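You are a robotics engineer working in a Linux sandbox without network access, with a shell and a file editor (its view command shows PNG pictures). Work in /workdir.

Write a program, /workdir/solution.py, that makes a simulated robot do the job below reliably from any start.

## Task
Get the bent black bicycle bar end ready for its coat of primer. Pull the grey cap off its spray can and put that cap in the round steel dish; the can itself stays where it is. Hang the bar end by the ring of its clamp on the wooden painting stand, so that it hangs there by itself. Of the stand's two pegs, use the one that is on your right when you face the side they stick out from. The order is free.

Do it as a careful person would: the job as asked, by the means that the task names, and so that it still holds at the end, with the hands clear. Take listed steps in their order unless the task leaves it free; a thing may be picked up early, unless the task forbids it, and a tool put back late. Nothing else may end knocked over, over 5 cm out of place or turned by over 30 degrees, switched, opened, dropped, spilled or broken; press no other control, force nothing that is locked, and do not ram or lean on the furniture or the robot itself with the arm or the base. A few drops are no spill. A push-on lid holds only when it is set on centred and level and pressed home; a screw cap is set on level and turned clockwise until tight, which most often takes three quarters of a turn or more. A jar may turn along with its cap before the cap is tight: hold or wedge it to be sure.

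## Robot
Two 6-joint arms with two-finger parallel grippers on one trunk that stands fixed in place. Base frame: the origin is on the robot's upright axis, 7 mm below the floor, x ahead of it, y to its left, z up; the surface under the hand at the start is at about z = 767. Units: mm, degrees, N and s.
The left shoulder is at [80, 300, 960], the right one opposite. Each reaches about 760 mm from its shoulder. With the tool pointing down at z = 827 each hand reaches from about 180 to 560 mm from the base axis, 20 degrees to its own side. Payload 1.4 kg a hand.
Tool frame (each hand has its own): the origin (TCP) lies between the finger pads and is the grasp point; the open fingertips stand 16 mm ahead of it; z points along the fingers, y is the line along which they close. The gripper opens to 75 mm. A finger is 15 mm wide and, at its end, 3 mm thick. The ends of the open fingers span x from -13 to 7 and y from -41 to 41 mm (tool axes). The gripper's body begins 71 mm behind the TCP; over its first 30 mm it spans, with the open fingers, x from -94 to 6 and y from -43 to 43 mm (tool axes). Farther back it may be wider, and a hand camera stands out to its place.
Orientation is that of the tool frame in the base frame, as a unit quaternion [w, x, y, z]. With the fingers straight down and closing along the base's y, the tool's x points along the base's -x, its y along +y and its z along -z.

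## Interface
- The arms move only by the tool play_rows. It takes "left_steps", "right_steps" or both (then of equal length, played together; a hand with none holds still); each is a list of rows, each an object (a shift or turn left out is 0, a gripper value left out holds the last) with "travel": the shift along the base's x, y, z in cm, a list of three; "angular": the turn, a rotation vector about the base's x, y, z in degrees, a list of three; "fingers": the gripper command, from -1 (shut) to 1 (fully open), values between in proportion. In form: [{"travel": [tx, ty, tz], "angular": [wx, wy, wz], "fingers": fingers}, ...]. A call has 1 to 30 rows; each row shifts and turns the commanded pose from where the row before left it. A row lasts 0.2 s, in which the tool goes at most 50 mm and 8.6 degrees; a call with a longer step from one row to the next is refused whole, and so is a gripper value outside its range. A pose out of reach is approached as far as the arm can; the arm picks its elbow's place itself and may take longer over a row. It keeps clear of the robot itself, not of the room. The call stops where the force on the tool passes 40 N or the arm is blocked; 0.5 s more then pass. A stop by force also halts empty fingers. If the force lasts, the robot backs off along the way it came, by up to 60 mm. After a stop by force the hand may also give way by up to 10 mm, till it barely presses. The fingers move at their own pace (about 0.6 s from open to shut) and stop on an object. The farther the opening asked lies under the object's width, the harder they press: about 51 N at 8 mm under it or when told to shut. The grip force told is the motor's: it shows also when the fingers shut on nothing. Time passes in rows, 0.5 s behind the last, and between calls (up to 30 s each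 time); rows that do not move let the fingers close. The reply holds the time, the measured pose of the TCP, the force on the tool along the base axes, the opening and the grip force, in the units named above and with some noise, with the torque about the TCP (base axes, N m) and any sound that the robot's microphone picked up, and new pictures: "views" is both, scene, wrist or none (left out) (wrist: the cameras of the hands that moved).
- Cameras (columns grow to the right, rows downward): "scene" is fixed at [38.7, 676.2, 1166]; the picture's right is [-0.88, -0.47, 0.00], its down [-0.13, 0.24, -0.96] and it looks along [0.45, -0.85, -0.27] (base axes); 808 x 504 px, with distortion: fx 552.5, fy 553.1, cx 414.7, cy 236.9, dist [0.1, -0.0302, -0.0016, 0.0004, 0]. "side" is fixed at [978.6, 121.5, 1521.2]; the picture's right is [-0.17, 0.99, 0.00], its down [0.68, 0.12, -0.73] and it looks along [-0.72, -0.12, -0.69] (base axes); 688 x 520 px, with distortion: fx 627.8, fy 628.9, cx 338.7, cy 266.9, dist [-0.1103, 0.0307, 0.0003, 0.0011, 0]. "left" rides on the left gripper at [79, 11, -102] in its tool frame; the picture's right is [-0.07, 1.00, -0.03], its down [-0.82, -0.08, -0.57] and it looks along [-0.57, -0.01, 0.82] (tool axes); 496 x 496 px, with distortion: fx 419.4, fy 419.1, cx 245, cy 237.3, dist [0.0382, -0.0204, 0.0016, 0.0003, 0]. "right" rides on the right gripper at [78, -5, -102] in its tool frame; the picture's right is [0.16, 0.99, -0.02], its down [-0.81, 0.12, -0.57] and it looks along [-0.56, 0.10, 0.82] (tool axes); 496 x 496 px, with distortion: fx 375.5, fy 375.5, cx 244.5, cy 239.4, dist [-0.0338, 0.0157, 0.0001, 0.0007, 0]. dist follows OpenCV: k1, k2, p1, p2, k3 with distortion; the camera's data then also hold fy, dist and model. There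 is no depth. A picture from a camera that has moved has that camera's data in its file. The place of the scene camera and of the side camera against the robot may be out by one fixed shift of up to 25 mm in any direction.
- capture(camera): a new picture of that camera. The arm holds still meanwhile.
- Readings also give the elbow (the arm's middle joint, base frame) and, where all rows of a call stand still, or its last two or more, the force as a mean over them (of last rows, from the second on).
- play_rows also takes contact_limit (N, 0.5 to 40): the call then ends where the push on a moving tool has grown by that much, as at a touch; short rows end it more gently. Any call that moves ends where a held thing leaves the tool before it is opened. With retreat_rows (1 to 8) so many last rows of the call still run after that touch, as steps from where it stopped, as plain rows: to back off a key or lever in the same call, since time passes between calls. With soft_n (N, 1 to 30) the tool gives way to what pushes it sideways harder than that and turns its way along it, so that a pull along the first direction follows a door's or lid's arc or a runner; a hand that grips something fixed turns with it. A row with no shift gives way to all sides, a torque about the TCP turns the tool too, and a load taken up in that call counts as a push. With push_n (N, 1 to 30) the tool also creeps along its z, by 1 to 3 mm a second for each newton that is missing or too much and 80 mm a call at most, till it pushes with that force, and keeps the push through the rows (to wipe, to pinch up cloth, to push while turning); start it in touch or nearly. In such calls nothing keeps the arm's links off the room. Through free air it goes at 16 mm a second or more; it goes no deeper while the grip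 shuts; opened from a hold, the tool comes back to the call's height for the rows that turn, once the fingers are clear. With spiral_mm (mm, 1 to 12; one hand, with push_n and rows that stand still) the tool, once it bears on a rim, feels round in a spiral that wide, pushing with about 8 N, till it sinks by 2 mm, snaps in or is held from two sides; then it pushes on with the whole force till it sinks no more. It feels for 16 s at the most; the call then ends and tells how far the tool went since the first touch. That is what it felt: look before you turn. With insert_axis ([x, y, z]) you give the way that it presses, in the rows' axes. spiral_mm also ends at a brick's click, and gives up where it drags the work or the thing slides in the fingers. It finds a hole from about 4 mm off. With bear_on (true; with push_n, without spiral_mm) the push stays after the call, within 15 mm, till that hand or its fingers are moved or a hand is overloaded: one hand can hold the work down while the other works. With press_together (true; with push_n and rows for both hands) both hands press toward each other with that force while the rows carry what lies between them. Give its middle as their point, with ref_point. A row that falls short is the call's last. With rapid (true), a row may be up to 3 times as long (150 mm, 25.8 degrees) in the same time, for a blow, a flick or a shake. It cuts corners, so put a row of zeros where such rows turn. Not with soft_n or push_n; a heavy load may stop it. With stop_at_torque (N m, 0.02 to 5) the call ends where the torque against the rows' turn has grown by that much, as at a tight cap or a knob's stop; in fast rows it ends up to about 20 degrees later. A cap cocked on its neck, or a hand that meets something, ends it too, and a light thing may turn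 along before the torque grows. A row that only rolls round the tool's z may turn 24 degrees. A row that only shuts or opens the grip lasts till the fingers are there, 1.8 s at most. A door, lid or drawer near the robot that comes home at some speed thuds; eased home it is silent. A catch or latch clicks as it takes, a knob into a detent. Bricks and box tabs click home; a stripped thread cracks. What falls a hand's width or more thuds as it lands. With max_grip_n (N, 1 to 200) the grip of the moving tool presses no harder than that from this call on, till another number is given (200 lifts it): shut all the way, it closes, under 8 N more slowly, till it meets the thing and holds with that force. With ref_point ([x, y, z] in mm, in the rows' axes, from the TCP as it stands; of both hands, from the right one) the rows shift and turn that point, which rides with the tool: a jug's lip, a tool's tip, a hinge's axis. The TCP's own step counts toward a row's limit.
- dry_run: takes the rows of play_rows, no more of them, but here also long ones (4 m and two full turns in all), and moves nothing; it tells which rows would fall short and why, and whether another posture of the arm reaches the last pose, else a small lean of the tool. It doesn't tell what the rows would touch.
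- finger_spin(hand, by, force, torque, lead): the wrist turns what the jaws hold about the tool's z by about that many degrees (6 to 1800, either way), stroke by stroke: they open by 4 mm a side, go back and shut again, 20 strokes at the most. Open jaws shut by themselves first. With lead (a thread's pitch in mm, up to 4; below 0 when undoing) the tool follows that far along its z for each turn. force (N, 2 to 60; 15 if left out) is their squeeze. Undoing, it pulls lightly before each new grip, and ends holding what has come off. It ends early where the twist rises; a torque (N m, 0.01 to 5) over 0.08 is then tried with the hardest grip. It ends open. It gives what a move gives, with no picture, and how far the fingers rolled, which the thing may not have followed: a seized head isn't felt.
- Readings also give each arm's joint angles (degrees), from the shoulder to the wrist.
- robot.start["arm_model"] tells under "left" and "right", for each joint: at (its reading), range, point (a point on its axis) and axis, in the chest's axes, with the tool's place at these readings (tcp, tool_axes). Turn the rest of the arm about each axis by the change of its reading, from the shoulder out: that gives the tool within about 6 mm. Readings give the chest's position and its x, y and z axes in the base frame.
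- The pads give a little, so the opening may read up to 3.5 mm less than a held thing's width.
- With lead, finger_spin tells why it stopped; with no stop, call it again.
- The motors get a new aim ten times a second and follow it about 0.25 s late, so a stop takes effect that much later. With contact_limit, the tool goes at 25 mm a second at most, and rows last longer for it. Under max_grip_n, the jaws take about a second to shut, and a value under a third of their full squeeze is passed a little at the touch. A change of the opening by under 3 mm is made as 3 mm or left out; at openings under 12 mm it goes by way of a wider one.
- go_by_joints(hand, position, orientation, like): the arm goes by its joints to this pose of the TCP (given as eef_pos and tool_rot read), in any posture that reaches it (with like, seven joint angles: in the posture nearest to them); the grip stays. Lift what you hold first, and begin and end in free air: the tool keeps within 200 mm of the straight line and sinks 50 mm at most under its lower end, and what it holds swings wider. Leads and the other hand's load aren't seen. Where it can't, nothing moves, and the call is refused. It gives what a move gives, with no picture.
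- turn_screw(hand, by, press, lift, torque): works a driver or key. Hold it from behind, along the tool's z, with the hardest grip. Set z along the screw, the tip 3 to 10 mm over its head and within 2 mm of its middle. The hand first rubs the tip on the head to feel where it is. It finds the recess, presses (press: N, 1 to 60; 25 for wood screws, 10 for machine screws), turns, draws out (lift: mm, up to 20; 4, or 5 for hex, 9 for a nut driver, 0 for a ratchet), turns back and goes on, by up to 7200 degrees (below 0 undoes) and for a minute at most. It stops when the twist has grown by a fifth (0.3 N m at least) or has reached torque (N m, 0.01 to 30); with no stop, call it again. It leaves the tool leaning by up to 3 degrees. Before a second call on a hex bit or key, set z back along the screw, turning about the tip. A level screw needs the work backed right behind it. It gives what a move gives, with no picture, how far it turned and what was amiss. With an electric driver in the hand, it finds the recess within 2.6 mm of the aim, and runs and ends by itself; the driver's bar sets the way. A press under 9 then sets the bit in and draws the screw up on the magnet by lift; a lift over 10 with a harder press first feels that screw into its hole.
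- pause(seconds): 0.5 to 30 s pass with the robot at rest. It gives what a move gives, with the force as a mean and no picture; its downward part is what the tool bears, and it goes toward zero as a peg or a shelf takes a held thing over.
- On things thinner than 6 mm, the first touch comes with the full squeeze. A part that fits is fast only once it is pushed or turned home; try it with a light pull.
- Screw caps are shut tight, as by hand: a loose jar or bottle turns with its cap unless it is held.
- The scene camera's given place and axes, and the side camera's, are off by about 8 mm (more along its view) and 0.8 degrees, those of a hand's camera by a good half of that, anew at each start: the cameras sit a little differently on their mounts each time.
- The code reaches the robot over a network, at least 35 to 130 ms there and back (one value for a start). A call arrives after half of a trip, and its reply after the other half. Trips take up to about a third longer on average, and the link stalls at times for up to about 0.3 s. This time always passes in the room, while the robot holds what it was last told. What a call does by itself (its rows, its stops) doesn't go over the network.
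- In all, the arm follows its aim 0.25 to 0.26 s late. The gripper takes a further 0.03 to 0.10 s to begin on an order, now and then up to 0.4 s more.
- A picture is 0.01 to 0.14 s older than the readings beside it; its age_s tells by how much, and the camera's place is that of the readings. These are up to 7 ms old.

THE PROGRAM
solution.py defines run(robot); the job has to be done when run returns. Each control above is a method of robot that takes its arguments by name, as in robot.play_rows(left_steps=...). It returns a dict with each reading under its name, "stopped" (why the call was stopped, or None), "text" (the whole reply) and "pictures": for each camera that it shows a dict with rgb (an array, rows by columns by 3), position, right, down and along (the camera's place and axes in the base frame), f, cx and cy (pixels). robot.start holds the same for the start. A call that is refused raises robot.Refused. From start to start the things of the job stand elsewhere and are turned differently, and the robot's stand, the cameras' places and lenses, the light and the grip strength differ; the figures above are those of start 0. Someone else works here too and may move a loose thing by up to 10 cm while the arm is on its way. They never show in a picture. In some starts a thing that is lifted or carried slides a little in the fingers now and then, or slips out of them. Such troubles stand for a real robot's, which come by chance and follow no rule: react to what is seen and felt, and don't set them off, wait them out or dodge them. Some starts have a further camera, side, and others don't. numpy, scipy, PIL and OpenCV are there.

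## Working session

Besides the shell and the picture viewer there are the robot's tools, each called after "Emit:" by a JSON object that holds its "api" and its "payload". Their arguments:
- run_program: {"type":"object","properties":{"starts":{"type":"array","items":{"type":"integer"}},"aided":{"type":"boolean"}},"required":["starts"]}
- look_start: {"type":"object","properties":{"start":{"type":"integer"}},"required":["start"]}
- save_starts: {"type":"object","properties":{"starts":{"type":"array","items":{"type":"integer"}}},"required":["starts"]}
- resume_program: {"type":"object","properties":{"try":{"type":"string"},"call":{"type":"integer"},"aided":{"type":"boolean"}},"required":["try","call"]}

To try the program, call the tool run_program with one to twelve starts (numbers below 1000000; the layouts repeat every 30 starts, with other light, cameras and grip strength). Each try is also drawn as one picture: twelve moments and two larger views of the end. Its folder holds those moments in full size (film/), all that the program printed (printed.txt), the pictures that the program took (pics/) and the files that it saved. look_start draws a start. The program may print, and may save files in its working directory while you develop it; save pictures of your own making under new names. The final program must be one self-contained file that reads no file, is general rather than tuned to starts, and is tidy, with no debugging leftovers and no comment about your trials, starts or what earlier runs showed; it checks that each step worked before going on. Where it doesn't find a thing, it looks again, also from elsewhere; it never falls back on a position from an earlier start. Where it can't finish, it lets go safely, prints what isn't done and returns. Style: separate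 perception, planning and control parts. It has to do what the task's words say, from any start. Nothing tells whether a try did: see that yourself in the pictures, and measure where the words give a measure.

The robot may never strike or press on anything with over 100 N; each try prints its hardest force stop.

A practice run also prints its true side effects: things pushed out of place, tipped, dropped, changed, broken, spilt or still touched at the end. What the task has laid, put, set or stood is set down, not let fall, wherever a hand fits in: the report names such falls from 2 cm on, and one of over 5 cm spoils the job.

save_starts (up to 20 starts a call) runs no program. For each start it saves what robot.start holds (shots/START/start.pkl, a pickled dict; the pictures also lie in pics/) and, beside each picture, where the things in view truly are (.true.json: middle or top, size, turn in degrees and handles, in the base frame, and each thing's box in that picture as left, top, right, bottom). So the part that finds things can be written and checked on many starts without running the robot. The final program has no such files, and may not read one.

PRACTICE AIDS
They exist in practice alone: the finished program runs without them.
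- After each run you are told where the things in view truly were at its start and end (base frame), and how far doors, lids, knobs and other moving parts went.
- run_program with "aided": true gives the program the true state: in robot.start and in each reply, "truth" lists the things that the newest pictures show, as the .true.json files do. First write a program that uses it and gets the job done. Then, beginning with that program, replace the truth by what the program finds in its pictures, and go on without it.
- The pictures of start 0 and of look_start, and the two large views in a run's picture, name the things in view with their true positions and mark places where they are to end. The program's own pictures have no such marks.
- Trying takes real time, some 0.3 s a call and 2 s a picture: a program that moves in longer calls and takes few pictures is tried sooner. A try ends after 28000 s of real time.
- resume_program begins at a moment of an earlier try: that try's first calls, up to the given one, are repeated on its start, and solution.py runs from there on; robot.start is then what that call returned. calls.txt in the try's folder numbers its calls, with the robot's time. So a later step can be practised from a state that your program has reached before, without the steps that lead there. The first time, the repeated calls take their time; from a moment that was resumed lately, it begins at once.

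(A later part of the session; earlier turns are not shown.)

```bash
cd /workdir && cat src/a_geometry.py src/kinematics.py src/b_solids.py
```

```text
import itertools
from contextlib import suppress
from dataclasses import dataclass, replace
from functools import cache, cached_property, partial

import cv2
import numpy as np
from scipy.spatial.distance import cdist
from scipy.spatial.transform import Rotation

# ======================================================================================
# Geometry. Lengths are in mm, angles in degrees, poses are 4 x 4 matrices.
# ======================================================================================

X, Y, Z = np.eye(3)
HANDS = ("left", "right")


def unit(v):
    v = np.asarray(v, float)
    return v / np.maximum(np.linalg.norm(v, axis=-1, keepdims=True), 1e-9)


def length(v):
    return np.linalg.norm(v, axis=-1)


def heading(v):
    return np.degrees(np.arctan2(v[1], v[0]))


def bearing(angle):
    return np.array([np.cos(np.radians(angle)), np.sin(np.radians(angle)), 0.0])


def wrap(angle):
    return (angle + 180.0) % 360.0 - 180.0


def rotation(vector):
    return cv2.Rodrigues(np.radians(np.asarray(vector, float)))[0]


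def rotation_vector(matrix):
    return Rotation.from_matrix(matrix[:3, :3]).as_rotvec(degrees=True)


def square_axes(*columns):
    """The rotation that is nearest to three rounded axes."""
    return Rotation.from_matrix(np.column_stack(columns)).as_matrix()


def make_pose(position=(0, 0, 0), axes=np.eye(3)):
    pose = np.eye(4)
    pose[:3, :3], pose[:3, 3] = axes, position
    return pose


def upright(position, yaw=0.0):
    return make_pose(position, rotation(Z * yaw))


def inverse(pose):
    return make_pose(-pose[:3, :3].T @ pose[:3, 3], pose[:3, :3].T)


def apply(pose, points):
    return np.asarray(points, float) @ pose[:3, :3].T + pose[:3, 3]


def origin(pose):
    return pose[:3, 3].copy()


def shifted(pose, shift):
    return make_pose(pose[:3, 3] + shift, pose[:3, :3])


def turn_about(point, vector):
    """The motion that turns everything about a point by a rotation vector."""
    axes = rotation(vector)
    return make_pose(point - axes @ point, axes)


def nudged(pose, pivot, values):
    """The pose turned about a point of its own frame by values[3:] and shifted by values[:3]."""
    return shifted(turn_about(apply(pose, pivot), values[3:]) @ pose, values[:3])


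def difference(start, end):
    """The shift and the rotation vector that lead from one pose to another."""
    return end[:3, 3] - start[:3, 3], rotation_vector(end[:3, :3] @ start[:3, :3].T)


def interpolate(start, end, step, turn_step):
    """Evenly spaced poses after start, up to and including end."""
    shift, turn = difference(start, end)
    count = max(1, int(np.ceil(max(length(shift) / step, length(turn) / turn_step))))
    return [make_pose(start[:3, 3] + shift * k, rotation(turn * k) @ start[:3, :3])
            for k in np.arange(1, count + 1) / count]


def tool_axes(azimuth, tilt, roll=0.0):
    """Tool axes with the fingers tilted from straight down towards an azimuth."""
    return rotation(Z * azimuth) @ rotation(Y * (180.0 - tilt)) @ rotation(Z * roll)
from a_geometry import *


class Kinematics:
    """Closed-form kinematics of one arm, read from the robot's own arm model."""

    JOINTS = [0, 1, 3, 4, 5, 6]
    SQUARE = np.array([0.0, 0.0, 90.0, 0.0, 90.0, 0.0])  # upper arm up, forearm and tool ahead

    def __init__(self, model, chest):
        self.at = np.array(model["at"])[self.JOINTS]
        self.limits = np.array(model["range"])[self.JOINTS]
        self.points = np.array(model["point"])[self.JOINTS] + chest
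        self.axes = unit(np.array(model["axis"])[self.JOINTS])
        self.tool = make_pose(np.array(model["tcp"]) + chest, square_axes(*model["tool_axes"]))
        points, axes, tool = self.forward(self.SQUARE)
        self.signs = np.sign((axes * [Z, Y, Y, Y, Z, X]).sum(axis=1))
        self.base = points[0] * [1, 1, 0]
        self.shoulder = points[1] - self.base
        self.upper, self.fore = points[2] - points[1], points[3] - points[2]
        self.wrist_link = points[4, 0] - points[3, 0]
        self.wrist = apply(inverse(tool), points[3] + X * self.wrist_link)
        self.ahead = tool[:3, :3]

    def forward(self, angles):
        """A point on each joint's axis, the axes and the tool's pose."""
        motion, points, axes = np.eye(4), [], []
        for point, axis, change in zip(self.points, self.axes, angles - self.at):
            points.append(apply(motion, point))
            axes.append(motion[:3, :3] @ axis)
            motion = motion @ turn_about(point, axis * change)
        return np.array(points), np.array(axes), motion @ self.tool

    def solve(self, pose):
        """The joint angles for a tool pose with the elbow up, or None beyond the arm's length."""
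        wrist = apply(pose, self.wrist) - self.base
        swing = heading(wrist)
        to_plane = rotation(-Z * swing)
        axes = to_plane @ pose[:3, :3]
        pitch = heading([axes[0, 2], -axes[2, 2]])
        yaw = np.degrees(np.arcsin(np.clip(axes[1, 2], -1, 1)))
        pitched = rotation(Y * pitch)
        rolled = (pitched @ rotation(Z * yaw)).T @ axes @ self.ahead.T
        reach = to_plane @ wrist - pitched[:, 0] * self.wrist_link - self.shoulder
        upper, fore, span = length(self.upper), length(self.fore), length(reach)
        if not abs(upper - fore) < span < upper + fore:
            return None
        bend = np.arccos((span ** 2 - upper ** 2 - fore ** 2) / (2 * upper * fore))
        lean = heading(reach[[2, 0]]) - heading([upper + fore * np.cos(bend), fore * np.sin(bend)])
        elbow = np.degrees(bend) - heading(self.fore[[2, 0]])
        changes = [swing, lean, elbow, wrap(pitch - lean - elbow), yaw, heading(rolled[1:, 1])]
        return self.SQUARE + self.signs * changes

    def reserve(self, angles):
        """Degrees left to the nearest joint limit or to a straight elbow; below 0 out of reach."""
        if angles is None:
            return -90.0
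        bend = angles[2] - self.SQUARE[2] + heading(self.fore[[2, 0]])
        return min((angles - self.limits[:, 0]).min(), (self.limits[:, 1] - angles).min(),
                   (bend - 18.0) / 2)

    def torques(self, angles, force, point=np.zeros(3)):
        """The joint torques (N m) with which a point of the tool frame exerts a force (N)."""
        points, axes, tool = self.forward(angles)
        return np.cross(axes, apply(tool, point) - points) @ force / 1000

    def own_torques(self, angles):
        """The joint torques (N m) that bear the weights (N) of the elbow, the wrist and the hand."""
        points, axes, tool = self.forward(angles)
        weights = ((15, points[2], 2), (12, points[3], 3), (10, apply(tool, [-30, 0, -110]), 6))
        return sum(weight * np.cross(axes, place - points)[:, 2] * (np.arange(6) < bearers)
                   for weight, place, bearers in weights) / 1000
from a_geometry import *


def slab_span(start, ray, half):
    """The stretch of the rays start + t * ray over which a coordinate stays within +-half."""
    ray = np.where(np.abs(ray) < 1e-9, 1e-9, ray)
    first, second = (-half - start) / ray, (half - start) / ray
    return np.minimum(first, second), np.maximum(first, second)


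def spaced(extent, spacing):
    """Evenly spaced stations on a stretch that is centred on zero."""
    count = max(1, int(round(extent / spacing)))
    return ((np.arange(count) + 0.5) / count - 0.5) * extent


def moved_balls(pose, balls):
    return np.column_stack([apply(pose, balls[:, :3]), balls[:, 3]])


def gap_between(balls, others):
    return (cdist(balls[:, :3], others[:, :3]) - balls[:, 3:] - others[:, 3]).min()


def balls_hide(balls, eye, points):
    """Which of the points lie behind one of the balls, seen from the eye."""
    along = unit(points - eye) @ (balls[:, :3] - eye).T
    pierced = length(balls[:, :3] - eye) ** 2 - along ** 2 < balls[:, 3] ** 2
    return (pierced & (along > 0) & (along < length(points - eye)[:, None])).any(axis=1)


class Box:
    """A box between two corners. Its methods work in its own frame, which is at pose."""

    def __init__(self, low, high):
        self.pose = make_pose(np.add(low, high) / 2)
        self.half = np.subtract(high, low) / 2

    def distance(self, points):
        beyond = np.abs(points) - self.half
        return length(np.maximum(beyond, 0)) + np.minimum(beyond.max(axis=-1), 0)

    def hides(self, eye, points, grow):
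        enter, leave = slab_span(eye, points - eye, self.half + grow)
        return np.maximum(enter.max(axis=1), 0) < np.minimum(leave.min(axis=1), 1)

    def edges(self, eye, spacing):
        points, tangents = [np.empty((0, 3))], [np.empty((0, 3))]
        for axis, signs in itertools.product(range(3), itertools.product((-1, 1), repeat=2)):
            corner = np.insert(np.array(signs, float), axis, 0.0)
            if (eye * corner > self.half).any():
                direction = np.eye(3)[axis]
                stations = spaced(2 * self.half[axis], spacing)
                points.append(corner * self.half + np.outer(stations, direction))
                tangents.append(np.tile(direction, (len(stations), 1)))
        return np.vstack(points), np.vstack(tangents)


class Rod:
    """A cylinder between two points; rims tells where along it (0 to 1) a circle shows."""

    def __init__(self, start, end, radius, rims=(0, 1)):
        axis = unit(np.subtract(end, start))
        across = unit(np.cross(axis, Y if abs(axis[1]) < 0.9 else X))
        axes = np.column_stack([across, np.cross(axis, across), axis])
        self.pose = make_pose(np.add(start, end) / 2, axes)
        self.half, self.radius, self.rims = length(np.subtract(end, start)) / 2, radius, rims

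    def distance(self, points):
        radial, axial = length(points[..., :2]) - self.radius, np.abs(points[..., 2]) - self.half
        return (np.hypot(np.maximum(radial, 0), np.maximum(axial, 0))
                + np.minimum(np.maximum(radial, axial), 0))

    def hides(self, eye, points, grow):
        rays = points - eye
        enter, leave = slab_span(eye[2], rays[:, 2], self.half + grow)
        square = np.maximum((rays[:, :2] ** 2).sum(axis=1), 1e-9)
        nearest = -(rays[:, :2] @ eye[:2]) / square
        chord = np.sqrt(np.maximum(
            nearest ** 2 - (eye[:2] @ eye[:2] - (self.radius + grow) ** 2) / square, 0))
        return (np.maximum(np.maximum(enter, nearest - chord), 0)
                < np.minimum(np.minimum(leave, nearest + chord), 1))

    def edges(self, eye, spacing):
        towards = unit(eye * [1, 1, 0])
        ratio = min(self.radius / max(length(eye[:2]), 1e-6), 1.0)
        stations = np.outer(spaced(2 * self.half, spacing), Z)
        aside = np.array([-towards[1], towards[0], 0]) * np.sqrt(1 - ratio ** 2)
        points = [self.radius * (towards * ratio + side * aside) + stations for side in (-1, 1)]
        tangents = [np.tile(Z, (2 * len(stations), 1))]
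        angles = spaced(2 * np.pi, min(spacing / self.radius, 0.5))
        circle = np.column_stack([np.cos(angles), np.sin(angles), 0 * angles])
        for rim in self.rims:
            points.append(circle * self.radius + Z * (2 * rim - 1) * self.half)
            tangents.append(circle[:, [1, 0, 2]] * [-1, 1, 0])
        return np.vstack(points), np.vstack(tangents)


class Shape:
    """A rigid thing made of solids, in its own frame; its edges are sampled at a spacing."""

    def __init__(self, *solids, spacing=4.0):
        self.solids, self.spacing = solids, spacing
        self.middle = np.mean([origin(solid.pose) for solid in solids], axis=0)
        self.inverses = [inverse(solid.pose) for solid in solids]

    @cached_property
    def balls(self):
        """Balls (x, y, z, radius) that roughly fill a shape made of rods."""
        return np.array([[*apply(rod.pose, Z * station), rod.radius * 1.15]
                         for rod in self.solids for station in spaced(2 * rod.half, 1.5 * rod.radius)])

    def distance(self, points):
        return np.min([solid.distance(apply(back, points))
                       for solid, back in zip(self.solids, self.inverses)], axis=0)

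    def hides(self, eye, points, grow=-0.3):
        """Which of the points the shape, grown by so much, hides from the eye."""
        return np.any([solid.hides(apply(back, eye), apply(back, points), grow)
                       for solid, back in zip(self.solids, self.inverses)], axis=0)

    def edges(self, eye, spacing):
        """Points on the edges and outlines that show from the eye, with their tangents."""
        points, tangents = [], []
        for solid, back in zip(self.solids, self.inverses):
            own_points, own_tangents = solid.edges(apply(back, eye), spacing)
            points.append(apply(solid.pose, own_points))
            tangents.append(own_tangents @ solid.pose[:3, :3].T)
        points, tangents = np.vstack(points), np.vstack(tangents)
        showing = ~self.hides(eye, points)
        return points[showing], tangents[showing]
```

```bash
cd /workdir && cat src/c_things.py src/d_view.py
```

```text
from b_solids import *
from kinematics import *

# ======================================================================================
# What the things of the job, and the robot itself, look like.
# ======================================================================================

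# A spray can, from the middle of its foot. The label's borders show as circles.
CAP_RADIUS, CAP_HALF, CAP_SEAT = 32.5, 22.5, 178.5
CAN_WALL = Rod(Z * 3, Z * 152, 33.0, rims=(0.18, 0.775))
CAN = Shape(CAN_WALL, Rod(Z * (CAP_SEAT - CAP_HALF), Z * (CAP_SEAT + CAP_HALF), CAP_RADIUS))
BARE_CAN = Shape(CAN_WALL, Rod(Z * 152, Z * 175, 17.0, rims=(1,)), Rod(Z * 175, Z * 191, 7.0, rims=(1,)))
CAP = Shape(Rod(-Z * CAP_HALF, Z * CAP_HALF, CAP_RADIUS), spacing=3.0)

# The dish, from the middle of its foot; its rim is what shows best.
DISH_FLOOR = 13.0


def dish_shape(radius):
    return Shape(Rod(Z * 41, Z * 42, radius, rims=(1,)), spacing=6.0)


# The painting stand, from the middle of its foot. Its pegs stick out towards -y,
# so whoever faces them has +x on the right. A peg's frame is at its tip, y towards the board.
RIGHT_PEG, LEFT_PEG = (make_pose([x, -39.5, 256.2], rotation(-X * 4)) for x in (70, -70))
STAND_FOOT = 15.4
BOARD = Shape(Box([-129, 45.7, STAND_FOOT], [129, 62.8, 290]))
STAND = Shape(Box([-140, -75, 0], [140, 75, STAND_FOOT]), *BOARD.solids,
              *(Rod(origin(peg), apply(peg, Y * 84), 6.4, rims=(0,)) for peg in (RIGHT_PEG, LEFT_PEG)),
              spacing=6.0)

# The bar end, from the middle of its ring: x along the tube, y along the ring's axis.
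# The tube's far part, its tail, is bent towards -y.
TUBE_RADIUS, RING_RADIUS, RING_HALF = 10.6, 16.0, 12.0
PEG_PLAY = 5.0    # between a peg and the ring's bore, all round
BAR_WEIGHT = 1.0  # N
BAR_CORNER, BAR_BEND = X * 111.6, 55.4
BAR_LINE = ([X * 12] + [[88, -45, 0] + 45 * bearing(90 - angle) for angle in np.linspace(0, BAR_BEND, 4)]
            + [BAR_CORNER + 77 * bearing(-BAR_BEND)])
BAR = Shape(Rod(-Y * RING_HALF, Y * RING_HALF, RING_RADIUS), Rod([-21.3, 0, -9], [-21.3, 0, 9], 7.5),
            *(Rod(start, end, TUBE_RADIUS, rims=()) for start, end in zip(BAR_LINE, BAR_LINE[1:-1])),
            Rod(BAR_LINE[-2], BAR_LINE[-1], TUBE_RADIUS, rims=(1,)), spacing=3.0)

TRUNK = Shape(Box([-110, -430, 700], [165, 430, 860]), Rod([-45, 0, 860], [-45, 0, 1800], 30),
              Rod([60, 300, 860], [60, 300, 990], 50), Rod([60, -300, 860], [60, -300, 990], 50))

# A finger's outline as the hand's camera sees it: tool frame, but y from the finger's inner face.
FULLY_OPEN = 75.0
FINGER_OUTLINE = np.array([[13, 18.6, -55], [9.5, 5.9, -16], [6.5, 2.1, 16],
                           [-4, 0, 15.5], [-16, 0, 1.8], [-43, 0, -40]])
FINGER_ROOT = np.array([[-62, 0, -52], [-62, 0, -70], [14, 22, -70]])

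# The hand's bulk as balls (x, y, z, radius).
FINGER_BALLS = np.vstack([np.linspace(first, last, count) for first, last, count in (
    ((5, 1.5, 14.5, 1.5), (6, 3, -16, 3.5), 5), ((5, 4.5, -26, 4.5), (3, 10, -60, 10), 4),
    ((-3, 1.5, 14.5, 1.5), (-37, 8, -44, 8), 7), ((-50, 10, -56, 10), (-82, 10, -64, 10), 3),
    ((-8, 4, -20, 4), (-25, 10, -60, 10), 3))])
HAND_BALLS = np.vstack([[(x, y, -86, 16) for x in (-78, -44, -10) for y in (-46, -16, 16, 46)],
                        np.linspace((-44, 0, -116, 35), (-44, 0, -170, 36), 3),
                        np.linspace((5, 0, -124, 10), (68, 0, -124, 10), 4), [(97, 0, -124, 23)]])


def both_fingers(points, width):
    """Points, or balls, of one finger as they lie on both at an opening."""
    first, second = np.array(points, float), np.array(points, float)
    first[:, 1] += width / 2
    second[:, 1] = -first[:, 1]
    return first, second


class OpenFingers:
    """The outline of the open fingers, to be fitted like a shape."""
    spacing, middle = 2.5, np.zeros(3)

    @staticmethod
    def edges(eye, spacing):
        points, tangents = [], []
        for corners in both_fingers(FINGER_OUTLINE, FULLY_OPEN):
            for start, end in zip(corners, corners[1:]):
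                stations = spaced(length(end - start), spacing)
                points.append((start + end) / 2 + np.outer(stations, unit(end - start)))
                tangents.append(np.tile(unit(end - start), (len(stations), 1)))
        return np.vstack(points), np.vstack(tangents)


@dataclass(eq=False)
class Thing:
    """A shape at a pose: in the base frame or, while it is held, in the tool frame."""
    shape: Shape
    pose: np.ndarray

    @property
    def middle(self):
        return apply(self.pose, self.shape.middle)

    def gap(self, balls):
        return (self.shape.distance(apply(inverse(self.pose), balls[:, :3])) - balls[:, 3]).min()

    def hides(self, eye, points, grow=-0.3):
        back = inverse(self.pose)
        return self.shape.hides(apply(back, eye), apply(back, points), grow)


def ring_on_peg(stand, depth, swing, twist=0.0):
    """The bar end's pose with its ring round the right peg's axis and its bend away from the board."""
    return stand.pose @ RIGHT_PEG @ make_pose(Y * depth, rotation(Y * (90 - swing)) @ rotation(X * twist))


class Limb(Kinematics):
    """An arm's kinematics together with its calibration, its present state and its bulk."""

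    def __init__(self, model, chest):
        super().__init__(model, chest)
        self.errors = np.zeros(6), np.zeros(3)  # of the joints' readings and of the arm's place
        self.mount = np.eye(4)                  # the camera within the tool frame
        self.table_colour = None                # as the hand's camera sees it
        self.mishaps = np.empty((0, 6))         # the postures in which something has gone wrong
        self.angles, self.width, self.load = self.at, FULLY_OPEN, None

    def angles_for(self, pose):
        """The readings at which the tool is truly at a pose, or None beyond the arm's length."""
        offsets, shift = self.errors
        angles = self.solve(shifted(pose, -shift))
        return None if angles is None else angles - offsets

    def pose_at(self, angles, errors=None):
        offsets, shift = errors or self.errors
        return shifted(self.forward(angles + offsets)[2], shift)

    @property
    def pose(self):
        return self.pose_at(self.angles)

    def bulk(self, *poses, with_load=True):
        """All the balls of the arm at those of the poses that it reaches, or else where it is."""
        postures = [angles for angles in map(self.angles_for, poses) if angles is not None] or [self.angles]
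        load = self.load if with_load else None
        return np.vstack([part for angles in postures for part in self.balls(angles, self.width, load)])

    def balls(self, angles, width, load=None):
        """The bulk of the fingers with their load, of hand and forearm, and of the upper arm."""
        offsets, shift = self.errors
        points, axes, tool = self.forward(angles + offsets)
        points, tool = points + shift, shifted(tool, shift)
        crook = points[2] + 55 * unit(np.cross(points[3] - points[2], axes[2] * self.signs[2]))
        motor = apply(tool, self.wrist) + 58 * axes[4] * self.signs[4]
        forearm = np.linspace([*crook, 42], [*points[3], 45], 7)
        tips = np.vstack([*both_fingers(FINGER_BALLS, width)]
                         + ([moved_balls(load.pose, load.shape.balls)] if load else []))
        return (moved_balls(tool, tips), np.vstack([moved_balls(tool, HAND_BALLS), [*motor, 42], forearm]),
                np.linspace([*points[1], 42], [*points[2], 42], 6))
from c_things import *

# ======================================================================================
# Perception: pictures, and the fitting of shapes to the edges in them.
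# ======================================================================================


def sample(image, pixels):
    """The image's values at fractional pixels."""
    flat = np.asarray(pixels, np.float32).reshape(-1, pixels.shape[-2], 2)
    values = cv2.remap(image, flat, None, cv2.INTER_LINEAR, borderMode=cv2.BORDER_REPLICATE)
    return values.reshape(pixels.shape[:-1] + image.shape[2:])


class View:
    """A picture freed of distortion, with its camera's pose and its edges."""

    DIRECTIONS = 12
    HALF_EDGE = 0.015  # the relative change per pixel that counts as half an edge
    TONES = np.float32([[0.33, 0.34, 0.33], [0.7, 0.0, -0.7], [-0.4, 0.8, -0.4]])

    def __init__(self, picture, pose):
        self.pose, self.eye = pose, origin(pose)
        self.focal = np.array([picture["f"], picture.get("fy", picture["f"])], float)
        self.centre = np.array([picture["cx"], picture["cy"]], float)
        lens = np.array([[self.focal[0], 0, self.centre[0]], [0, self.focal[1], self.centre[1]], Z])
        rgb = np.float32(picture["rgb"])
        self.size = np.array(rgb.shape[1::-1])
        source = cv2.initUndistortRectifyMap(lens, np.array(picture.get("dist", [0.0] * 5), float),
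                                             None, lens, tuple(self.size), cv2.CV_32FC2)[0]
        self.rgb = cv2.remap(rgb, source, None, cv2.INTER_CUBIC, borderMode=cv2.BORDER_REPLICATE)
        self.clear = ((source > 2) & (source < self.size - 3)).all(axis=2)
        self.clear[[0, -1]] = self.clear[:, [0, -1]] = False
        smooth = cv2.GaussianBlur(self.rgb, None, 0.9)
        level = cv2.GaussianBlur(self.rgb, None, 5.0) + 12.0
        self.slopes = [(cv2.Scharr(smooth, cv2.CV_32F, *order) / 32 / level) @ self.TONES.T
                       for order in ((1, 0), (0, 1))]
        self.maps = {}
        self.screens, self.balls = [], np.empty((0, 4))  # what may stand in the way

    def pixels(self, local):
        """Where points that are given in the camera's frame show."""
        return local[..., :2] / np.maximum(local[..., 2:], 1e-3) * self.focal + self.centre

    def project(self, points):
        return self.pixels(apply(inverse(self.pose), points))

    def slack(self, point):
        """The pixels by which a roughly placed outline near this point may miss its edges."""
        return int(np.clip(2.0 * self.focal[0] / length(point - self.eye), 3, 7))

    def cells(self, pixels):
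        """The rows and the columns of the nearest pixels."""
        column, row = np.moveaxis(np.clip(pixels + 0.5, 0, self.size - 1).astype(int), -1, 0)
        return row, column

    def shows(self, pixels):
        return self.clear[self.cells(pixels)]

    def cover(self, corners, margin):
        """Marks what the convex body with these corners hides as not to be seen."""
        hull = cv2.convexHull(np.clip(self.project(corners), -1e4, 1e4).astype(np.int32))
        mask = cv2.fillConvexPoly(np.zeros(self.clear.shape, np.uint8), hull, 1)
        self.clear &= cv2.polylines(mask, [hull], True, 1, 2 * margin + 1) == 0
        self.maps = {}

    def outline(self, shape, pose, coarseness=1):
        """The shape's edge points in its own frame, their pixels and their normals in the picture."""
        points, tangents = shape.edges(apply(inverse(pose), self.eye), shape.spacing * coarseness)
        pixels = self.project(apply(pose, points))
        along = unit(self.project(apply(pose, points + tangents * 0.1)) - pixels)
        return points, pixels, along[:, ::-1] * [-1, 1]

    def sees(self, shape, points):
        """Which points of a shape, given in the base frame, are in the picture and not screened."""
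        hidden = [screen.hides(self.eye, points, 1.5) for screen in self.screens if screen.shape is not shape]
        return self.shows(self.project(points)) & ~np.any(hidden + [balls_hide(self.balls, self.eye, points)], axis=0)

    def direction_bins(self, normals):
        angles = np.arctan2(normals[:, 1], normals[:, 0])
        return np.rint(angles / np.pi * self.DIRECTIONS).astype(int) % self.DIRECTIONS

    def edge_map(self, slack):
        """For each direction and pixel: how surely (0 to 1) such an edge is within slack pixels."""
        if slack not in self.maps:
            across, down = self.slopes
            xx, xy, yy = (cv2.GaussianBlur((a * b).sum(axis=2), None, 1.2)
                          for a, b in ((across, across), (across, down), (down, down)))
            disc = cv2.getStructuringElement(cv2.MORPH_ELLIPSE, (2 * slack + 1,) * 2)
            layers = []
            for angle in np.arange(self.DIRECTIONS) * 180.0 / self.DIRECTIONS:
                cos, sin = np.float32(bearing(angle)[:2])
                square = cos * cos * xx + 2 * cos * sin * xy + sin * sin * yy
                strength = np.sqrt(np.maximum(square - 4 * (xx + yy - square), 0)) * self.clear
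                layer = cv2.dilate(strength / (strength + self.HALF_EDGE), disc)
                layers.append(cv2.GaussianBlur(layer, None, 0.3 + slack / 2))
            self.maps[slack] = np.array(layers)
        return self.maps[slack]

    def nearest_edges(self, pixels, normals, reach):
        """The offset along each normal to the likeliest edge, and that edge's sureness."""
        steps = np.arange(-2 * reach - 1, 2 * reach + 2) / 2
        lines = pixels[:, None] + steps[:, None] * normals[:, None]
        beside = (normals[:, ::-1] * [-1, 1])[:, None]
        across, down = (np.mean([sample(slope, lines + k * beside) for k in (-2, 0, 2)], axis=0)
                        for slope in self.slopes)
        cos, sin = normals[:, 0, None, None], normals[:, 1, None, None]
        strength = length(across * cos + down * sin)
        aligned = np.maximum(strength - 1.5 * length(down * cos - across * sin), 0)[:, 1:-1]
        before, here, after = strength[:, :-2], strength[:, 1:-1], strength[:, 2:]
        peaks = aligned * ((here >= before) & (here > after) & self.shows(lines[:, 1:-1]))
        best = np.argmax(np.sqrt(peaks) * np.exp(-(steps[1:-1] / reach) ** 2), axis=1)
        before, here, after, peak = (a[np.arange(len(best)), best] for a in (before, here, after, peaks))
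        fraction = np.clip((after - before) / np.maximum(2 * here - before - after, 1e-9), -1, 1)
        return steps[1:-1][best] + fraction / 4, peak / (peak + self.HALF_EDGE)


@dataclass(eq=False)
class Match:
    """A shape at a pose, and how well its edges agree with a picture."""
    view: View
    shape: Shape
    pose: np.ndarray
    support: float = 0.0  # 0 to 1: how surely its edges in view are met by edges in the picture
    seen: float = 0.0     # the share of its edges that is in view

    def __post_init__(self):
        points, pixels, normals = self.view.outline(self.shape, self.pose)
        seen = self.view.sees(self.shape, apply(self.pose, points))
        if seen.sum() >= 12:
            offsets, sureness = self.view.nearest_edges(pixels[seen], normals[seen], 3)
            self.support, self.seen = np.mean(sureness * np.exp(-(offsets / 2.5) ** 2)), seen.mean()

    @property
    def merit(self):
        return (self.support - 0.25) * np.sqrt(self.seen)

    @property
    def middle(self):
        return apply(self.pose, self.shape.middle)


def fit_edges(sightings, count, reaches, first_poses):
    """Finds the unknowns, each of unit spread about zero, that lay shapes onto pictures' edges.

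    sightings(unknowns) lists (view, shape, matrix from the shape's frame to the base frame).
    The edges are sought within the reaches (pixels) in turn, at first around first_poses.
    """
    unknowns, poses = np.zeros(count), first_poses
    for reach in reaches:
        targets, found = [], []
        for (view, shape, _), pose in zip(sightings(unknowns), poses):
            points, pixels, normals = view.outline(shape, pose)
            offsets, sureness = view.nearest_edges(pixels, normals, reach)
            keep = (sureness > 0.1) & view.sees(shape, apply(pose, points))
            targets.append((points[keep], normals[keep], ((pixels * normals).sum(axis=1) + offsets)[keep]))
            found.append([offsets[keep], sureness[keep]])
        gaps, sureness = np.hstack(found)

        def misfits(values):
            return np.concatenate([(view.project(apply(pose, points)) * normals).sum(axis=1) - levels
                                   for (view, _, pose), (points, normals, levels)
                                   in zip(sightings(values), targets)] + [values])

        current = misfits(unknowns)
        slopes = np.array([misfits(unknowns + nudge) - current for nudge in np.eye(count) * 1e-3]).T / 1e-3
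        step, weights = np.zeros(count), np.ones(len(current))
        for width in np.array([1.0, 1.0, 0.6, 0.4, 0.3, 0.3]) * reach:
            weights[:len(gaps)] = 0.4 * sureness / (1 + (gaps / width) ** 2) ** 2
            weighted = slopes.T * weights
            step = -np.linalg.solve(weighted @ slopes, weighted @ current)
            gaps = (current + slopes @ step)[:len(gaps)]
        unknowns = unknowns + step
        poses = [pose for _, _, pose in sightings(unknowns)]
    return unknowns


def edge_scores(view, shape, pose, shifts, slack):
    """How well the shape's outline meets the picture's edges after each of the shifts."""
    points, _, normals = view.outline(shape, pose, 2)
    cells = view.cells(view.project(apply(pose, points) + shifts[:, None]))
    sureness = view.edge_map(slack)[(view.direction_bins(normals), *cells)]
    return ((sureness - 0.35) * view.clear[cells]).mean(axis=1)


def grid(half, step, dimensions=2):
    """Shifts that fill a level square, or a cube."""
    stations = spaced(2 * half, step)
    return np.array(list(itertools.product(stations, stations, stations if dimensions == 3 else [0.0])))


def refine(view, thing, spread, first_pose, frame=np.eye(4)):
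    """Fits a thing whose pose within a frame is known to a spread (three shifts, three turns)."""
    def sightings(unknowns):
        return [(view, thing.shape, frame @ nudged(thing.pose, thing.shape.middle, unknowns * spread))]

    slack = view.slack(apply(frame, thing.middle))
    return Match(*sightings(fit_edges(sightings, 6, (3 * slack, 2 * slack, slack + 1, 3), [first_pose]))[0])


def track(view, thing, spread, frame=np.eye(4)):
    """As refine, but first slides the outline over the picture to where it lies best."""
    pose, middle = frame @ thing.pose, apply(frame, thing.middle)
    steps = frame[:3, :3] * spread[:3]
    telling = np.linalg.svd((view.project(middle + steps.T) - view.project(middle)).T)[2]
    offsets = grid(2.5, 0.15)
    shifts = offsets @ telling @ steps.T
    scores = edge_scores(view, thing.shape, pose, shifts, view.slack(middle)) - 0.003 * length(offsets) ** 2
    return refine(view, thing, spread, shifted(pose, shifts[scores.argmax()]), frame)
```

```bash
cd /workdir && cat src/e_scene.py
```

```text
from d_view import *

# ======================================================================================
# Perception: finding the things and keeping track of them with the hands' cameras.
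# ======================================================================================

NOMINAL_TABLE = 762.0
WORK_MIDDLE, WORK_HALF = np.array([480.0, 100.0]), 660.0
HOME_GROUND = [(x, side * y) for x, y in ((0, 450), (300, 420), (400, 300)) for side in (1, -1)]
LEEWAY = 120.0  # how far beyond that ground, and the things of the job, a hand may go
CAN_NAMES = ("grey can", "blue can", "red can")
SURE = 0.62  # the support from which a match leaves no doubt

# How far a pose may be out: three shifts and three turns.
UNCALIBRATED = np.array([20, 20, 15, 2.5, 2.5, 10])
ON_TABLE = np.array([7, 7, 3, 1, 1, 4])
LOOSE = np.array([7, 7, 7, 4, 4, 4])
IN_HAND = np.array([4, 2, 4, 2, 5, 2])
ELSEWHERE = np.array([6, 6, 6, 3, 3, 3])
CAMERA_PLAY = np.array([1.2, 1.2, 1.2, 0.3, 0.3, 0.3])

# How far an arm's readings may be out: those of its six joints, and its TCP's at the start.
ARM_ERRORS = np.array([0.4, 0.4, 0.4, 2.5, 2.5, 2.5, 1.5, 1.5, 1.5])


def camera_pose(picture):
    return make_pose(picture["position"], square_axes(picture["right"], picture["down"], picture["along"]))


def calibrate_mount(pictures, mount):
    """The camera's true place on the hand, from where the open fingers show in its pictures."""
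    views = [View(picture, mount) for picture in pictures]
    shifts = grid(12.75, 1.5, dimensions=3)
    scores = sum(edge_scores(view, OpenFingers, np.eye(4), shifts, 3) for view in views)

    def sightings(unknowns):
        pose = nudged(np.eye(4), OpenFingers.middle, unknowns * [4, 4, 4, 0.2, 0.2, 0.2])
        return [(view, OpenFingers, pose) for view in views]

    unknowns = fit_edges(sightings, 6, (8, 5, 3, 2), [make_pose(shifts[scores.argmax()])] * len(views))
    return inverse(sightings(unknowns)[0][2]) @ mount


class HandView(View):
    """A hand camera's picture, without the parts that the hand itself takes up."""

    def __init__(self, picture, limb, angles, width):
        self.limb, self.angles, self.tool = limb, angles, limb.pose_at(angles)
        super().__init__(picture, self.tool @ limb.mount)
        for corners in (*both_fingers(np.vstack([FINGER_OUTLINE, FINGER_ROOT]), width),
                        list(itertools.product((-90, 8), (-95, 95), (-63, -85))),
                        list(itertools.product((0, 8), (-95, 95), (-63, -110)))):
            self.cover(apply(self.tool, corners), 4)

    def relocate(self):
        """Takes up the arm's present calibration."""
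        self.tool = self.limb.pose_at(self.angles)
        self.pose = self.tool @ self.limb.mount
        self.eye = origin(self.pose)

    def table_colours(self):
        cells = self.cells(self.project(grid(160, 8) * [1, 2.5, 1] + [500, 0, NOMINAL_TABLE]))
        return self.rgb[cells][self.clear[cells]]

    @cached_property
    def tones(self):
        """Each pixel's brightness and warmth (red against blue), both relative to the table's."""
        relative = (np.maximum(cv2.GaussianBlur(self.rgb, None, 1.5), 0) + 3) / (self.limb.table_colour + 3)
        return relative.mean(axis=2), np.log(relative[..., 0] / relative[..., 2])

    def plainness(self, points):
        """1 where points of the table show as bare, 0 where they do not, -1 where they are hidden."""
        cells = self.cells(self.project(points))
        bright, warm = (tone[cells] for tone in self.tones)
        plain = (bright > 0.35) & (abs(warm) < 0.25) & (self.edge_map(1).max(axis=0)[cells] < 0.62)
        hidden = np.any([screen.hides(self.eye, points, 8.0) for screen in self.screens], axis=0)
        return np.where(self.clear[cells] & ~hidden, plain, -1)

    def moved(self, tool):
        """The matrix that brings things to where they seem to be if the tool is truly at this pose."""
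        return self.tool @ inverse(tool)


def ramp(values, low, high):
    return np.clip((values - low) / (high - low), 0, 1)


@dataclass
class Kind:
    """What a search needs to know of a thing."""
    shape: Shape
    attitudes: list      # the ways in which it can rest at the origin of a level top
    patches: np.ndarray  # points at which it shows its paint
    paint: callable      # (brightness, warmth) -> 0 to 1
    support: float       # the least support and
    seen: float          # the least share in view at which it counts as found
    glimpse: float       # the share that is enough where it is expected
    spread: np.ndarray   # how far it may be from there

    def painted(self, view, paint, points):
        cells = view.cells(view.project(points))
        shown = view.clear[cells]
        return (paint[cells] * shown).sum(axis=-1) / np.maximum(shown.sum(axis=-1), 0.4 * len(self.patches))

    def accepts(self, match):
        paint = self.painted(match.view, self.paint(*match.view.tones), apply(match.pose, self.patches))
        return match.support > self.support and match.seen > self.seen and paint > 0.5


def turned_round(poses, step, span=360):
    return [upright((0, 0, 0), yaw) @ pose for pose in poses for yaw in range(0, span, step)]


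def lying_bar(roll):
    axes = rotation(Y * 2) @ rotation(X * roll)
    return make_pose(Z * 16.5 - axes @ BAR.middle * [1, 1, 0], axes)


KINDS = {
    "can": Kind(CAN, [np.eye(4)], np.linspace(Z * 55, Z * 95, 6),
                lambda bright, warm: ramp(bright, 0.3, 0.6) * ramp(abs(warm), 0.6, 0.35),
                support=0.48, seen=0.35, glimpse=0.12, spread=ON_TABLE),
    "dish": Kind(dish_shape(73), [np.eye(4)], grid(45, 30) + Z * 41,
                 lambda bright, warm: ramp(bright, 0.2, 0.4) * ramp(abs(warm), 0.6, 0.35),
                 support=0.56, seen=0.55, glimpse=0.25, spread=ON_TABLE),
    "stand": Kind(STAND, turned_round([np.eye(4)], 6),
                  np.vstack([grid(150, 75) * [1, 0.5, 1] + Z * 15, grid(130, 87)[:, [0, 2, 1]] + [0, 54, 150]]),
                  lambda bright, warm: ramp(warm, 0.0, 0.22),
                  support=0.52, seen=0.3, glimpse=0.25, spread=ON_TABLE),
    "bar end": Kind(BAR, turned_round([lying_bar(0), lying_bar(180)], 9), BAR.balls[2:, :3],
                    lambda bright, warm: ramp(bright, 0.7, 0.4),
                    support=0.55, seen=0.45, glimpse=0.25, spread=LOOSE),
    "cap": Kind(CAP, [make_pose(Z * CAP_HALF)] + turned_round([make_pose(Z * CAP_RADIUS, rotation(X * 90))], 12, 180),
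                grid(18, 18, dimensions=3),
                lambda bright, warm: ramp(bright, 0.15, 0.35) * ramp(abs(warm + 0.2), 0.55, 0.3),
                support=0.58, seen=0.65, glimpse=0.25, spread=LOOSE),
}


def highest(hits, count):
    return sorted(hits, key=lambda hit: -hit[0])[:count]


def search(view, kind, centre, half, spread):
    """The matches of a kind of thing that rests within a level square, the best first."""
    paint = kind.paint(*view.tones)
    cell = max(30.0, 0.3 * np.ptp(kind.patches, axis=0).max())
    waist = apply(kind.attitudes[0], kind.patches[0]) * Z
    hits = []
    for spot in centre + grid(half, 2 * cell):
        shifts = grid(cell * 1.1, np.clip(length(spot - view.eye) / 65, cell / 7, cell / 4))
        cells = view.cells(view.project(spot + waist + shifts))
        if spot[0] < 80 or length(spot - view.eye) > 900 or (paint[cells] * view.clear[cells]).mean() < 0.1:
            continue
        here = []
        for pose in (shifted(attitude, spot) for attitude in kind.attitudes):
            painted = kind.painted(view, paint, apply(pose, kind.patches) + shifts[:, None])
            likely = painted > 0.6
            if likely.any():
                scores = edge_scores(view, kind.shape, pose, shifts[likely], 4) * painted[likely]
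                here.append((scores.max(), shifted(pose, shifts[likely][scores.argmax()])))
        hits += highest(here, 3)
    matches = [refine(view, Thing(kind.shape, pose), spread, pose) for score, pose in highest(hits, 9) if score > 0.04]
    return sorted(filter(kind.accepts, matches), key=lambda match: -match.merit)


def can_name(match):
    """Tells the cans apart by the colour of their cap and shoulder."""
    cells = match.view.cells(match.view.project(apply(match.pose, grid(18, 9, dimensions=3) + Z * 180)))
    shown = match.view.clear[cells]
    if shown.sum() < 8:
        return None
    warmth = np.median(match.view.tones[1][cells][shown])
    return "red can" if warmth > 0.45 else "blue can" if warmth < -0.7 else "grey can"


def may_be(match, name):
    return match.shape is not CAN or can_name(match) in (name, None)


def agree(match, other, within):
    """Whether two matches can be of the same thing."""
    return length(match.middle - other.middle) < within and length(difference(match.pose, other.pose)[1]) < within / 3


def agreeing(matches):
    """The best group of sure matches, from more than one picture, that are roughly at one pose."""
    sure = [match for match in matches if match.support > SURE]
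    groups = [list({other.view: other for other in sure[::-1] if agree(match, other, 75)}.values())[::-1]
              for match in sure]
    return max((group for group in groups if len(group) > 1), default=[],
               key=lambda group: sum(match.merit ** 2 for match in group))


class Scene:
    """The table's height and the things on it by name, as last seen."""

    def __init__(self):
        self.table, self.things = NOMINAL_TABLE, {}
        self.ground = cv2.convexHull(np.float32(HOME_GROUND))
        self.spots = np.empty((0, 3))    # places among the things at which something could be laid down
        self.clutter = np.empty((0, 3))  # points round about them that are not known to be bare table

    def leeway(self, point):
        """How far a point is within the ground on which the work is done."""
        return cv2.pointPolygonTest(self.ground, tuple(point[:2]), True) + LEEWAY

    def kind(self, name):
        kind = KINDS["can" if name in CAN_NAMES else name]
        return replace(kind, shape=self.things[name].shape) if name in self.things else kind

    def candidates(self, views, spread):
        """By name, all the matches in the pictures that may be of that thing, the best first."""
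        found = {}
        for view, name in itertools.product(views, ("can", "stand", "dish", "bar end")):
            for match in search(view, self.kind(name), np.r_[WORK_MIDDLE, self.table], WORK_HALF, spread):
                found.setdefault(can_name(match) if name == "can" else name, []).append(match)
        return {name: sorted(matches, key=lambda match: -match.merit) for name, matches in found.items() if name}

    def survey(self, views):
        """Calibrates the arms on the surest matches, then places each thing where the pictures agree best."""
        self.things.clear()
        self.calibrate(views, {name: agreeing(matches) for name, matches in self.candidates(views, UNCALIBRATED).items()})
        self.calibrate(views, {name: self.elect(views, name, matches)
                               for name, matches in self.candidates(views, ON_TABLE).items()})
        if self.things:
            self.map_table(views)

    def elect(self, views, name, candidates):
        """The matches, in all pictures, of the candidate that they bear out best."""
        most, elected = 0.2, []
        for rank, candidate in enumerate(candidates):
            if not any(agree(candidate, better, 25) for better in candidates[:rank]):
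                thing = Thing(candidate.shape, self.levelled(name, candidate))
                matches = [refine(view, thing, ON_TABLE, thing.pose) for view in views
                           if Match(view, thing.shape, thing.pose).seen > 0.25]
                matches = [match for match in matches if may_be(match, name)]
                votes = sum(match.seen * max(match.support - 0.45, -0.12) for match in matches)
                if votes > most:
                    most, elected = votes, [match for match in matches if match.support > 0.5]
        return elected

    def map_table(self, views):
        """Finds where, among the things, the table is bare."""
        feet = [apply(thing.pose, origin(solid.pose))[:2] for thing in self.things.values() for solid in thing.shape.solids]
        hull, self.ground = (cv2.convexHull(np.float32(corners)) for corners in (feet, feet + HOME_GROUND))
        points = np.r_[WORK_MIDDLE, self.table] + grid(WORK_HALF, 10)
        within = np.array([cv2.pointPolygonTest(hull, tuple(point[:2]), True) for point in points])
        bare = (within > -70) & (np.max([view.plainness(points) for view in views], axis=0) != 0)
        self.spots = points[(within > -45) & (np.rint((points - points[0]) / 10) % 3 == 0).all(axis=1)]
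        self.clutter = points[~bare & (within > -180)]

    def sightings(self, view, name, expected, within):
        """The matches of a thing, the best first: at its expected pose or else within a distance of that."""
        thing, kind = Thing(self.kind(name).shape, expected), self.kind(name)
        resting = track(view, Thing(thing.shape, self.levelled(name, thing)), ON_TABLE)
        as_expected = track(view, thing, kind.spread)
        match = resting if resting.merit > as_expected.merit - 0.04 else as_expected
        matches = [match] if match.support > kind.support and match.seen > kind.glimpse and self.has_room(match) else []
        if not matches or match.support < SURE:
            matches += search(view, kind, np.r_[thing.middle[:2], self.table], within, kind.spread)
            perched = [track(view, Thing(thing.shape, pose), LOOSE) for pose in self.perches(name)]
            matches += [match for match in perched if match.support > 0.58 and match.seen > 0.45]
        return sorted((match for match in matches if may_be(match, name) and self.has_room(match)),
                      key=lambda match: length(match.middle - thing.middle) / 2000 - match.merit)

    def has_room(self, match):
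        """Whether a match is on the work's ground and, if of the cap, is not a part of a can's body."""
        walls = [self.things[name].pose @ CAN_WALL.pose for name in CAN_NAMES if name in self.things]
        return self.leeway(match.middle) > 0 and (
            match.shape is not CAP or all(CAN_WALL.distance(apply(inverse(wall), match.middle)) > 18 for wall in walls))

    def update(self, view, name):
        """Looks for a thing where it was last seen, then round about. Tells if it is found."""
        matches = self.sightings(view, name, self.things[name].pose, 130)
        if matches:
            self.things[name].pose = matches[0].pose
        return bool(matches)

    def drop(self, name, thing):
        """Notes where a thing that has come loose in the air has likeliest come to rest."""
        near = [pose for pose in self.perches(name) if length((origin(pose) - origin(thing.pose)) * [1, 1, 0.2]) < 25]
        self.things[name] = Thing(thing.shape, near[0] if near else self.levelled(name, thing))

    def perches(self, name):
        """The poses off the table in which a thing may come to rest."""
        stand, can, dish = map(self.things.get, ("stand", "grey can", "dish"))
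        if name == "bar end" and stand:
            return [shifted(ring_on_peg(stand, depth, 0), -Z * PEG_PLAY) for depth in (51, 33, 69, 15)]
        if name == "cap":
            sides = [0 * X] + [far * bearing(way) for far, step in ((10, 90), (20, 45)) for way in range(0, 360, step)]
            askew = [can.pose @ make_pose(Z * CAP_SEAT + side, rotation(1.45 * np.cross(Z, side))) for side in sides]
            return askew + [dish.pose @ shifted(pose, Z * DISH_FLOOR) for pose in KINDS["cap"].attitudes[::2]]
        return []

    def refresh(self, view):
        """Follows up the tall things that the picture should show where they were, but does not."""
        for name, thing in self.things.items():
            if thing.shape in (CAN, STAND) and Match(view, thing.shape, thing.pose).seen > 0.5 \
                    and track(view, thing, ON_TABLE).support < 0.4:
                found = search(view, self.kind(name), np.r_[thing.middle[:2], self.table], 150, ON_TABLE)
                thing.pose = next((match.pose for match in found if match.support > 0.65
                                   and (match.shape is STAND or can_name(match) == name)), thing.pose)

    def calibrate(self, views, groups):
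        """From each thing's group of matches, places the things and the table and finds the arms' errors."""
        groups = {name: group for name, group in groups.items() if group}
        pairs = [(name, match) for name, group in groups.items() for match in group]
        if not pairs:
            return
        limbs = list(dict.fromkeys(view.limb for view in views))
        sizes = {**dict.fromkeys(groups, 3), **dict.fromkeys(views, 6), **dict.fromkeys(limbs, 9)}
        ends = 2 + np.cumsum(list(sizes.values()))
        slots = {key: slice(end - size, end) for (key, size), end in zip(sizes.items(), ends)}
        resting = {name: self.levelled(name, group[0]) for name, group in groups.items()}

        def errors(limb, unknowns):
            offsets, shift = np.split(unknowns[slots[limb]] * ARM_ERRORS, [6])
            return offsets, shift + origin(limb.tool) - origin(limb.forward(limb.at + offsets)[2])

        def placed(name, unknowns):
            values = np.insert(unknowns[slots[name]] * [30, 30, 10], 2, [0, 0, 0])
            return shifted(nudged(resting[name], groups[name][0].shape.middle, values), Z * 10 * unknowns[0])

        def sightings(unknowns):
            sized = {"dish": np.diag([1 + 0.06 * unknowns[1]] * 3 + [1])}
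            poses = {name: placed(name, unknowns) @ sized.get(name, np.eye(4)) for name in groups}
            tools = {view: view.limb.pose_at(view.angles, errors(view.limb, unknowns)) for view in views}
            moves = {view: view.moved(nudged(tools[view], np.zeros(3), unknowns[slots[view]] * CAMERA_PLAY))
                     for view in views}
            return [(match.view, match.shape, moves[match.view] @ poses[name]) for name, match in pairs]

        best = fit_edges(sightings, ends[-1], (8, 5, 3, 3), [match.pose for _, match in pairs])
        self.table += 10 * best[0]
        for limb in limbs:
            limb.errors = errors(limb, best)
        self.things.clear()
        for name, group in groups.items():
            shape = group[0].shape
            if name == "dish":
                shape = dish_shape(shape.solids[0].radius * (1 + 0.06 * best[1]))
            self.things[name] = Thing(shape, placed(name, best))
        for view in views:
            view.relocate()
            view.screens = list(self.things.values())

    def levelled(self, name, thing):
        """The thing's pose as it must be if it rests squarely on the table."""
        attitude = max(self.kind(name).attitudes, key=lambda attitude: attitude[2, :3] @ thing.pose[2, :3])
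        turn = thing.pose[:3, :3] @ attitude[:3, :3].T
        pose = upright(Z * self.table, heading(turn[:, 0])) @ attitude
        return shifted(pose, (thing.middle - apply(pose, thing.shape.middle)) * [1, 1, 0])


def gripped_axis(load):
    """The point nearest to the fingertips on the axis of a held thing, and that axis."""
    tips = Z * 8
    rod = min(load.shape.solids, key=lambda rod: rod.distance(apply(inverse(load.pose @ rod.pose), tips)))
    axis, middle = (load.pose @ rod.pose)[:3, 2:].T
    return middle + axis * (axis @ (tips - middle)), axis


def slid_matches(view, load):
    """Matches of a held thing that may have slid and turned a good way between the fingers."""
    pivot, axis = gripped_axis(load)
    shifts, hits = grid(20, 2)[:, [0, 2, 1]] @ view.tool[:3, :3].T, []
    for pitch, roll in itertools.product(range(-48, 49, 4), range(-36, 37, 6) if load.shape is BAR else [0]):
        pose = view.tool @ turn_about(pivot, Y * pitch) @ turn_about(pivot, axis * roll) @ load.pose
        scores = edge_scores(view, load.shape, pose, shifts, 7)
        hits.append((scores.max(), shifted(pose, shifts[scores.argmax()])))
    return [refine(view, Thing(load.shape, inverse(view.tool) @ pose), IN_HAND, pose, view.tool)
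            for _, pose in highest(hits, 6)]


def track_load(view, load):
    """Follows the held thing in the hand's own picture, if it has plainly slid.
    Gives False if the picture should show it but does not."""
    match = Match(view, load.shape, view.tool @ load.pose)
    if match.seen < 0.08:
        return True
    for rival in (refine(view, load, IN_HAND, match.pose, view.tool), track(view, load, IN_HAND, view.tool)):
        if rival.support > match.support + 0.08:
            match = rival
    if match.support < SURE:
        rival = max(slid_matches(view, load), key=lambda rival: rival.support)
        if rival.support > max(match.support + 0.12, 0.58):
            match = rival
    if match.support > 0.4:
        load.pose = inverse(view.tool) @ match.pose
    return match.support > 0.4


def relate_ring_to_peg(own_view, other_views, load, stand):
    """Corrects the held bar end's pose and the stand's, as they are for the hand that holds it,
    with that hand's picture and the other hand's. Tells how many of the latter showed both."""
    held = Thing(BAR, own_view.tool @ load.pose)
    matches = [Match(own_view, BAR, held.pose), track(own_view, stand, ELSEWHERE * [1, 1, 1, 0.3, 0.3, 0.3])]
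    matches = [match for match in matches if match.support > 0.4]
    witnesses = []
    for view in other_views:
        pair = [track(view, held, ELSEWHERE), track(view, stand, ELSEWHERE * [1, 1, 1, 0.3, 0.3, 0.3])]
        if min(match.support for match in pair) > 0.35:
            matches += pair
            witnesses.append(view)
    if not witnesses:
        return 0

    def corrected(unknowns):
        return (nudged(load.pose, BAR.middle, unknowns[:6] * IN_HAND),
                nudged(stand.pose, origin(RIGHT_PEG), unknowns[6:12] * [4, 4, 4, 1, 1, 1]))

    def sightings(unknowns):
        in_hand, standing = corrected(unknowns)
        poses = {BAR: own_view.tool @ in_hand, STAND: standing}
        moves = {view: view.moved(nudged(view.tool, np.zeros(3), play * 3 * CAMERA_PLAY))
                 for view, play in zip(witnesses, unknowns[12:].reshape(-1, 6))}
        return [(match.view, match.shape, moves.get(match.view, np.eye(4)) @ poses[match.shape])
                for match in matches]

    load.pose, stand.pose = corrected(
        fit_edges(sightings, 12 + 6 * len(witnesses), (5, 4, 3, 3), [match.pose for match in matches]))
    return len(witnesses)
```

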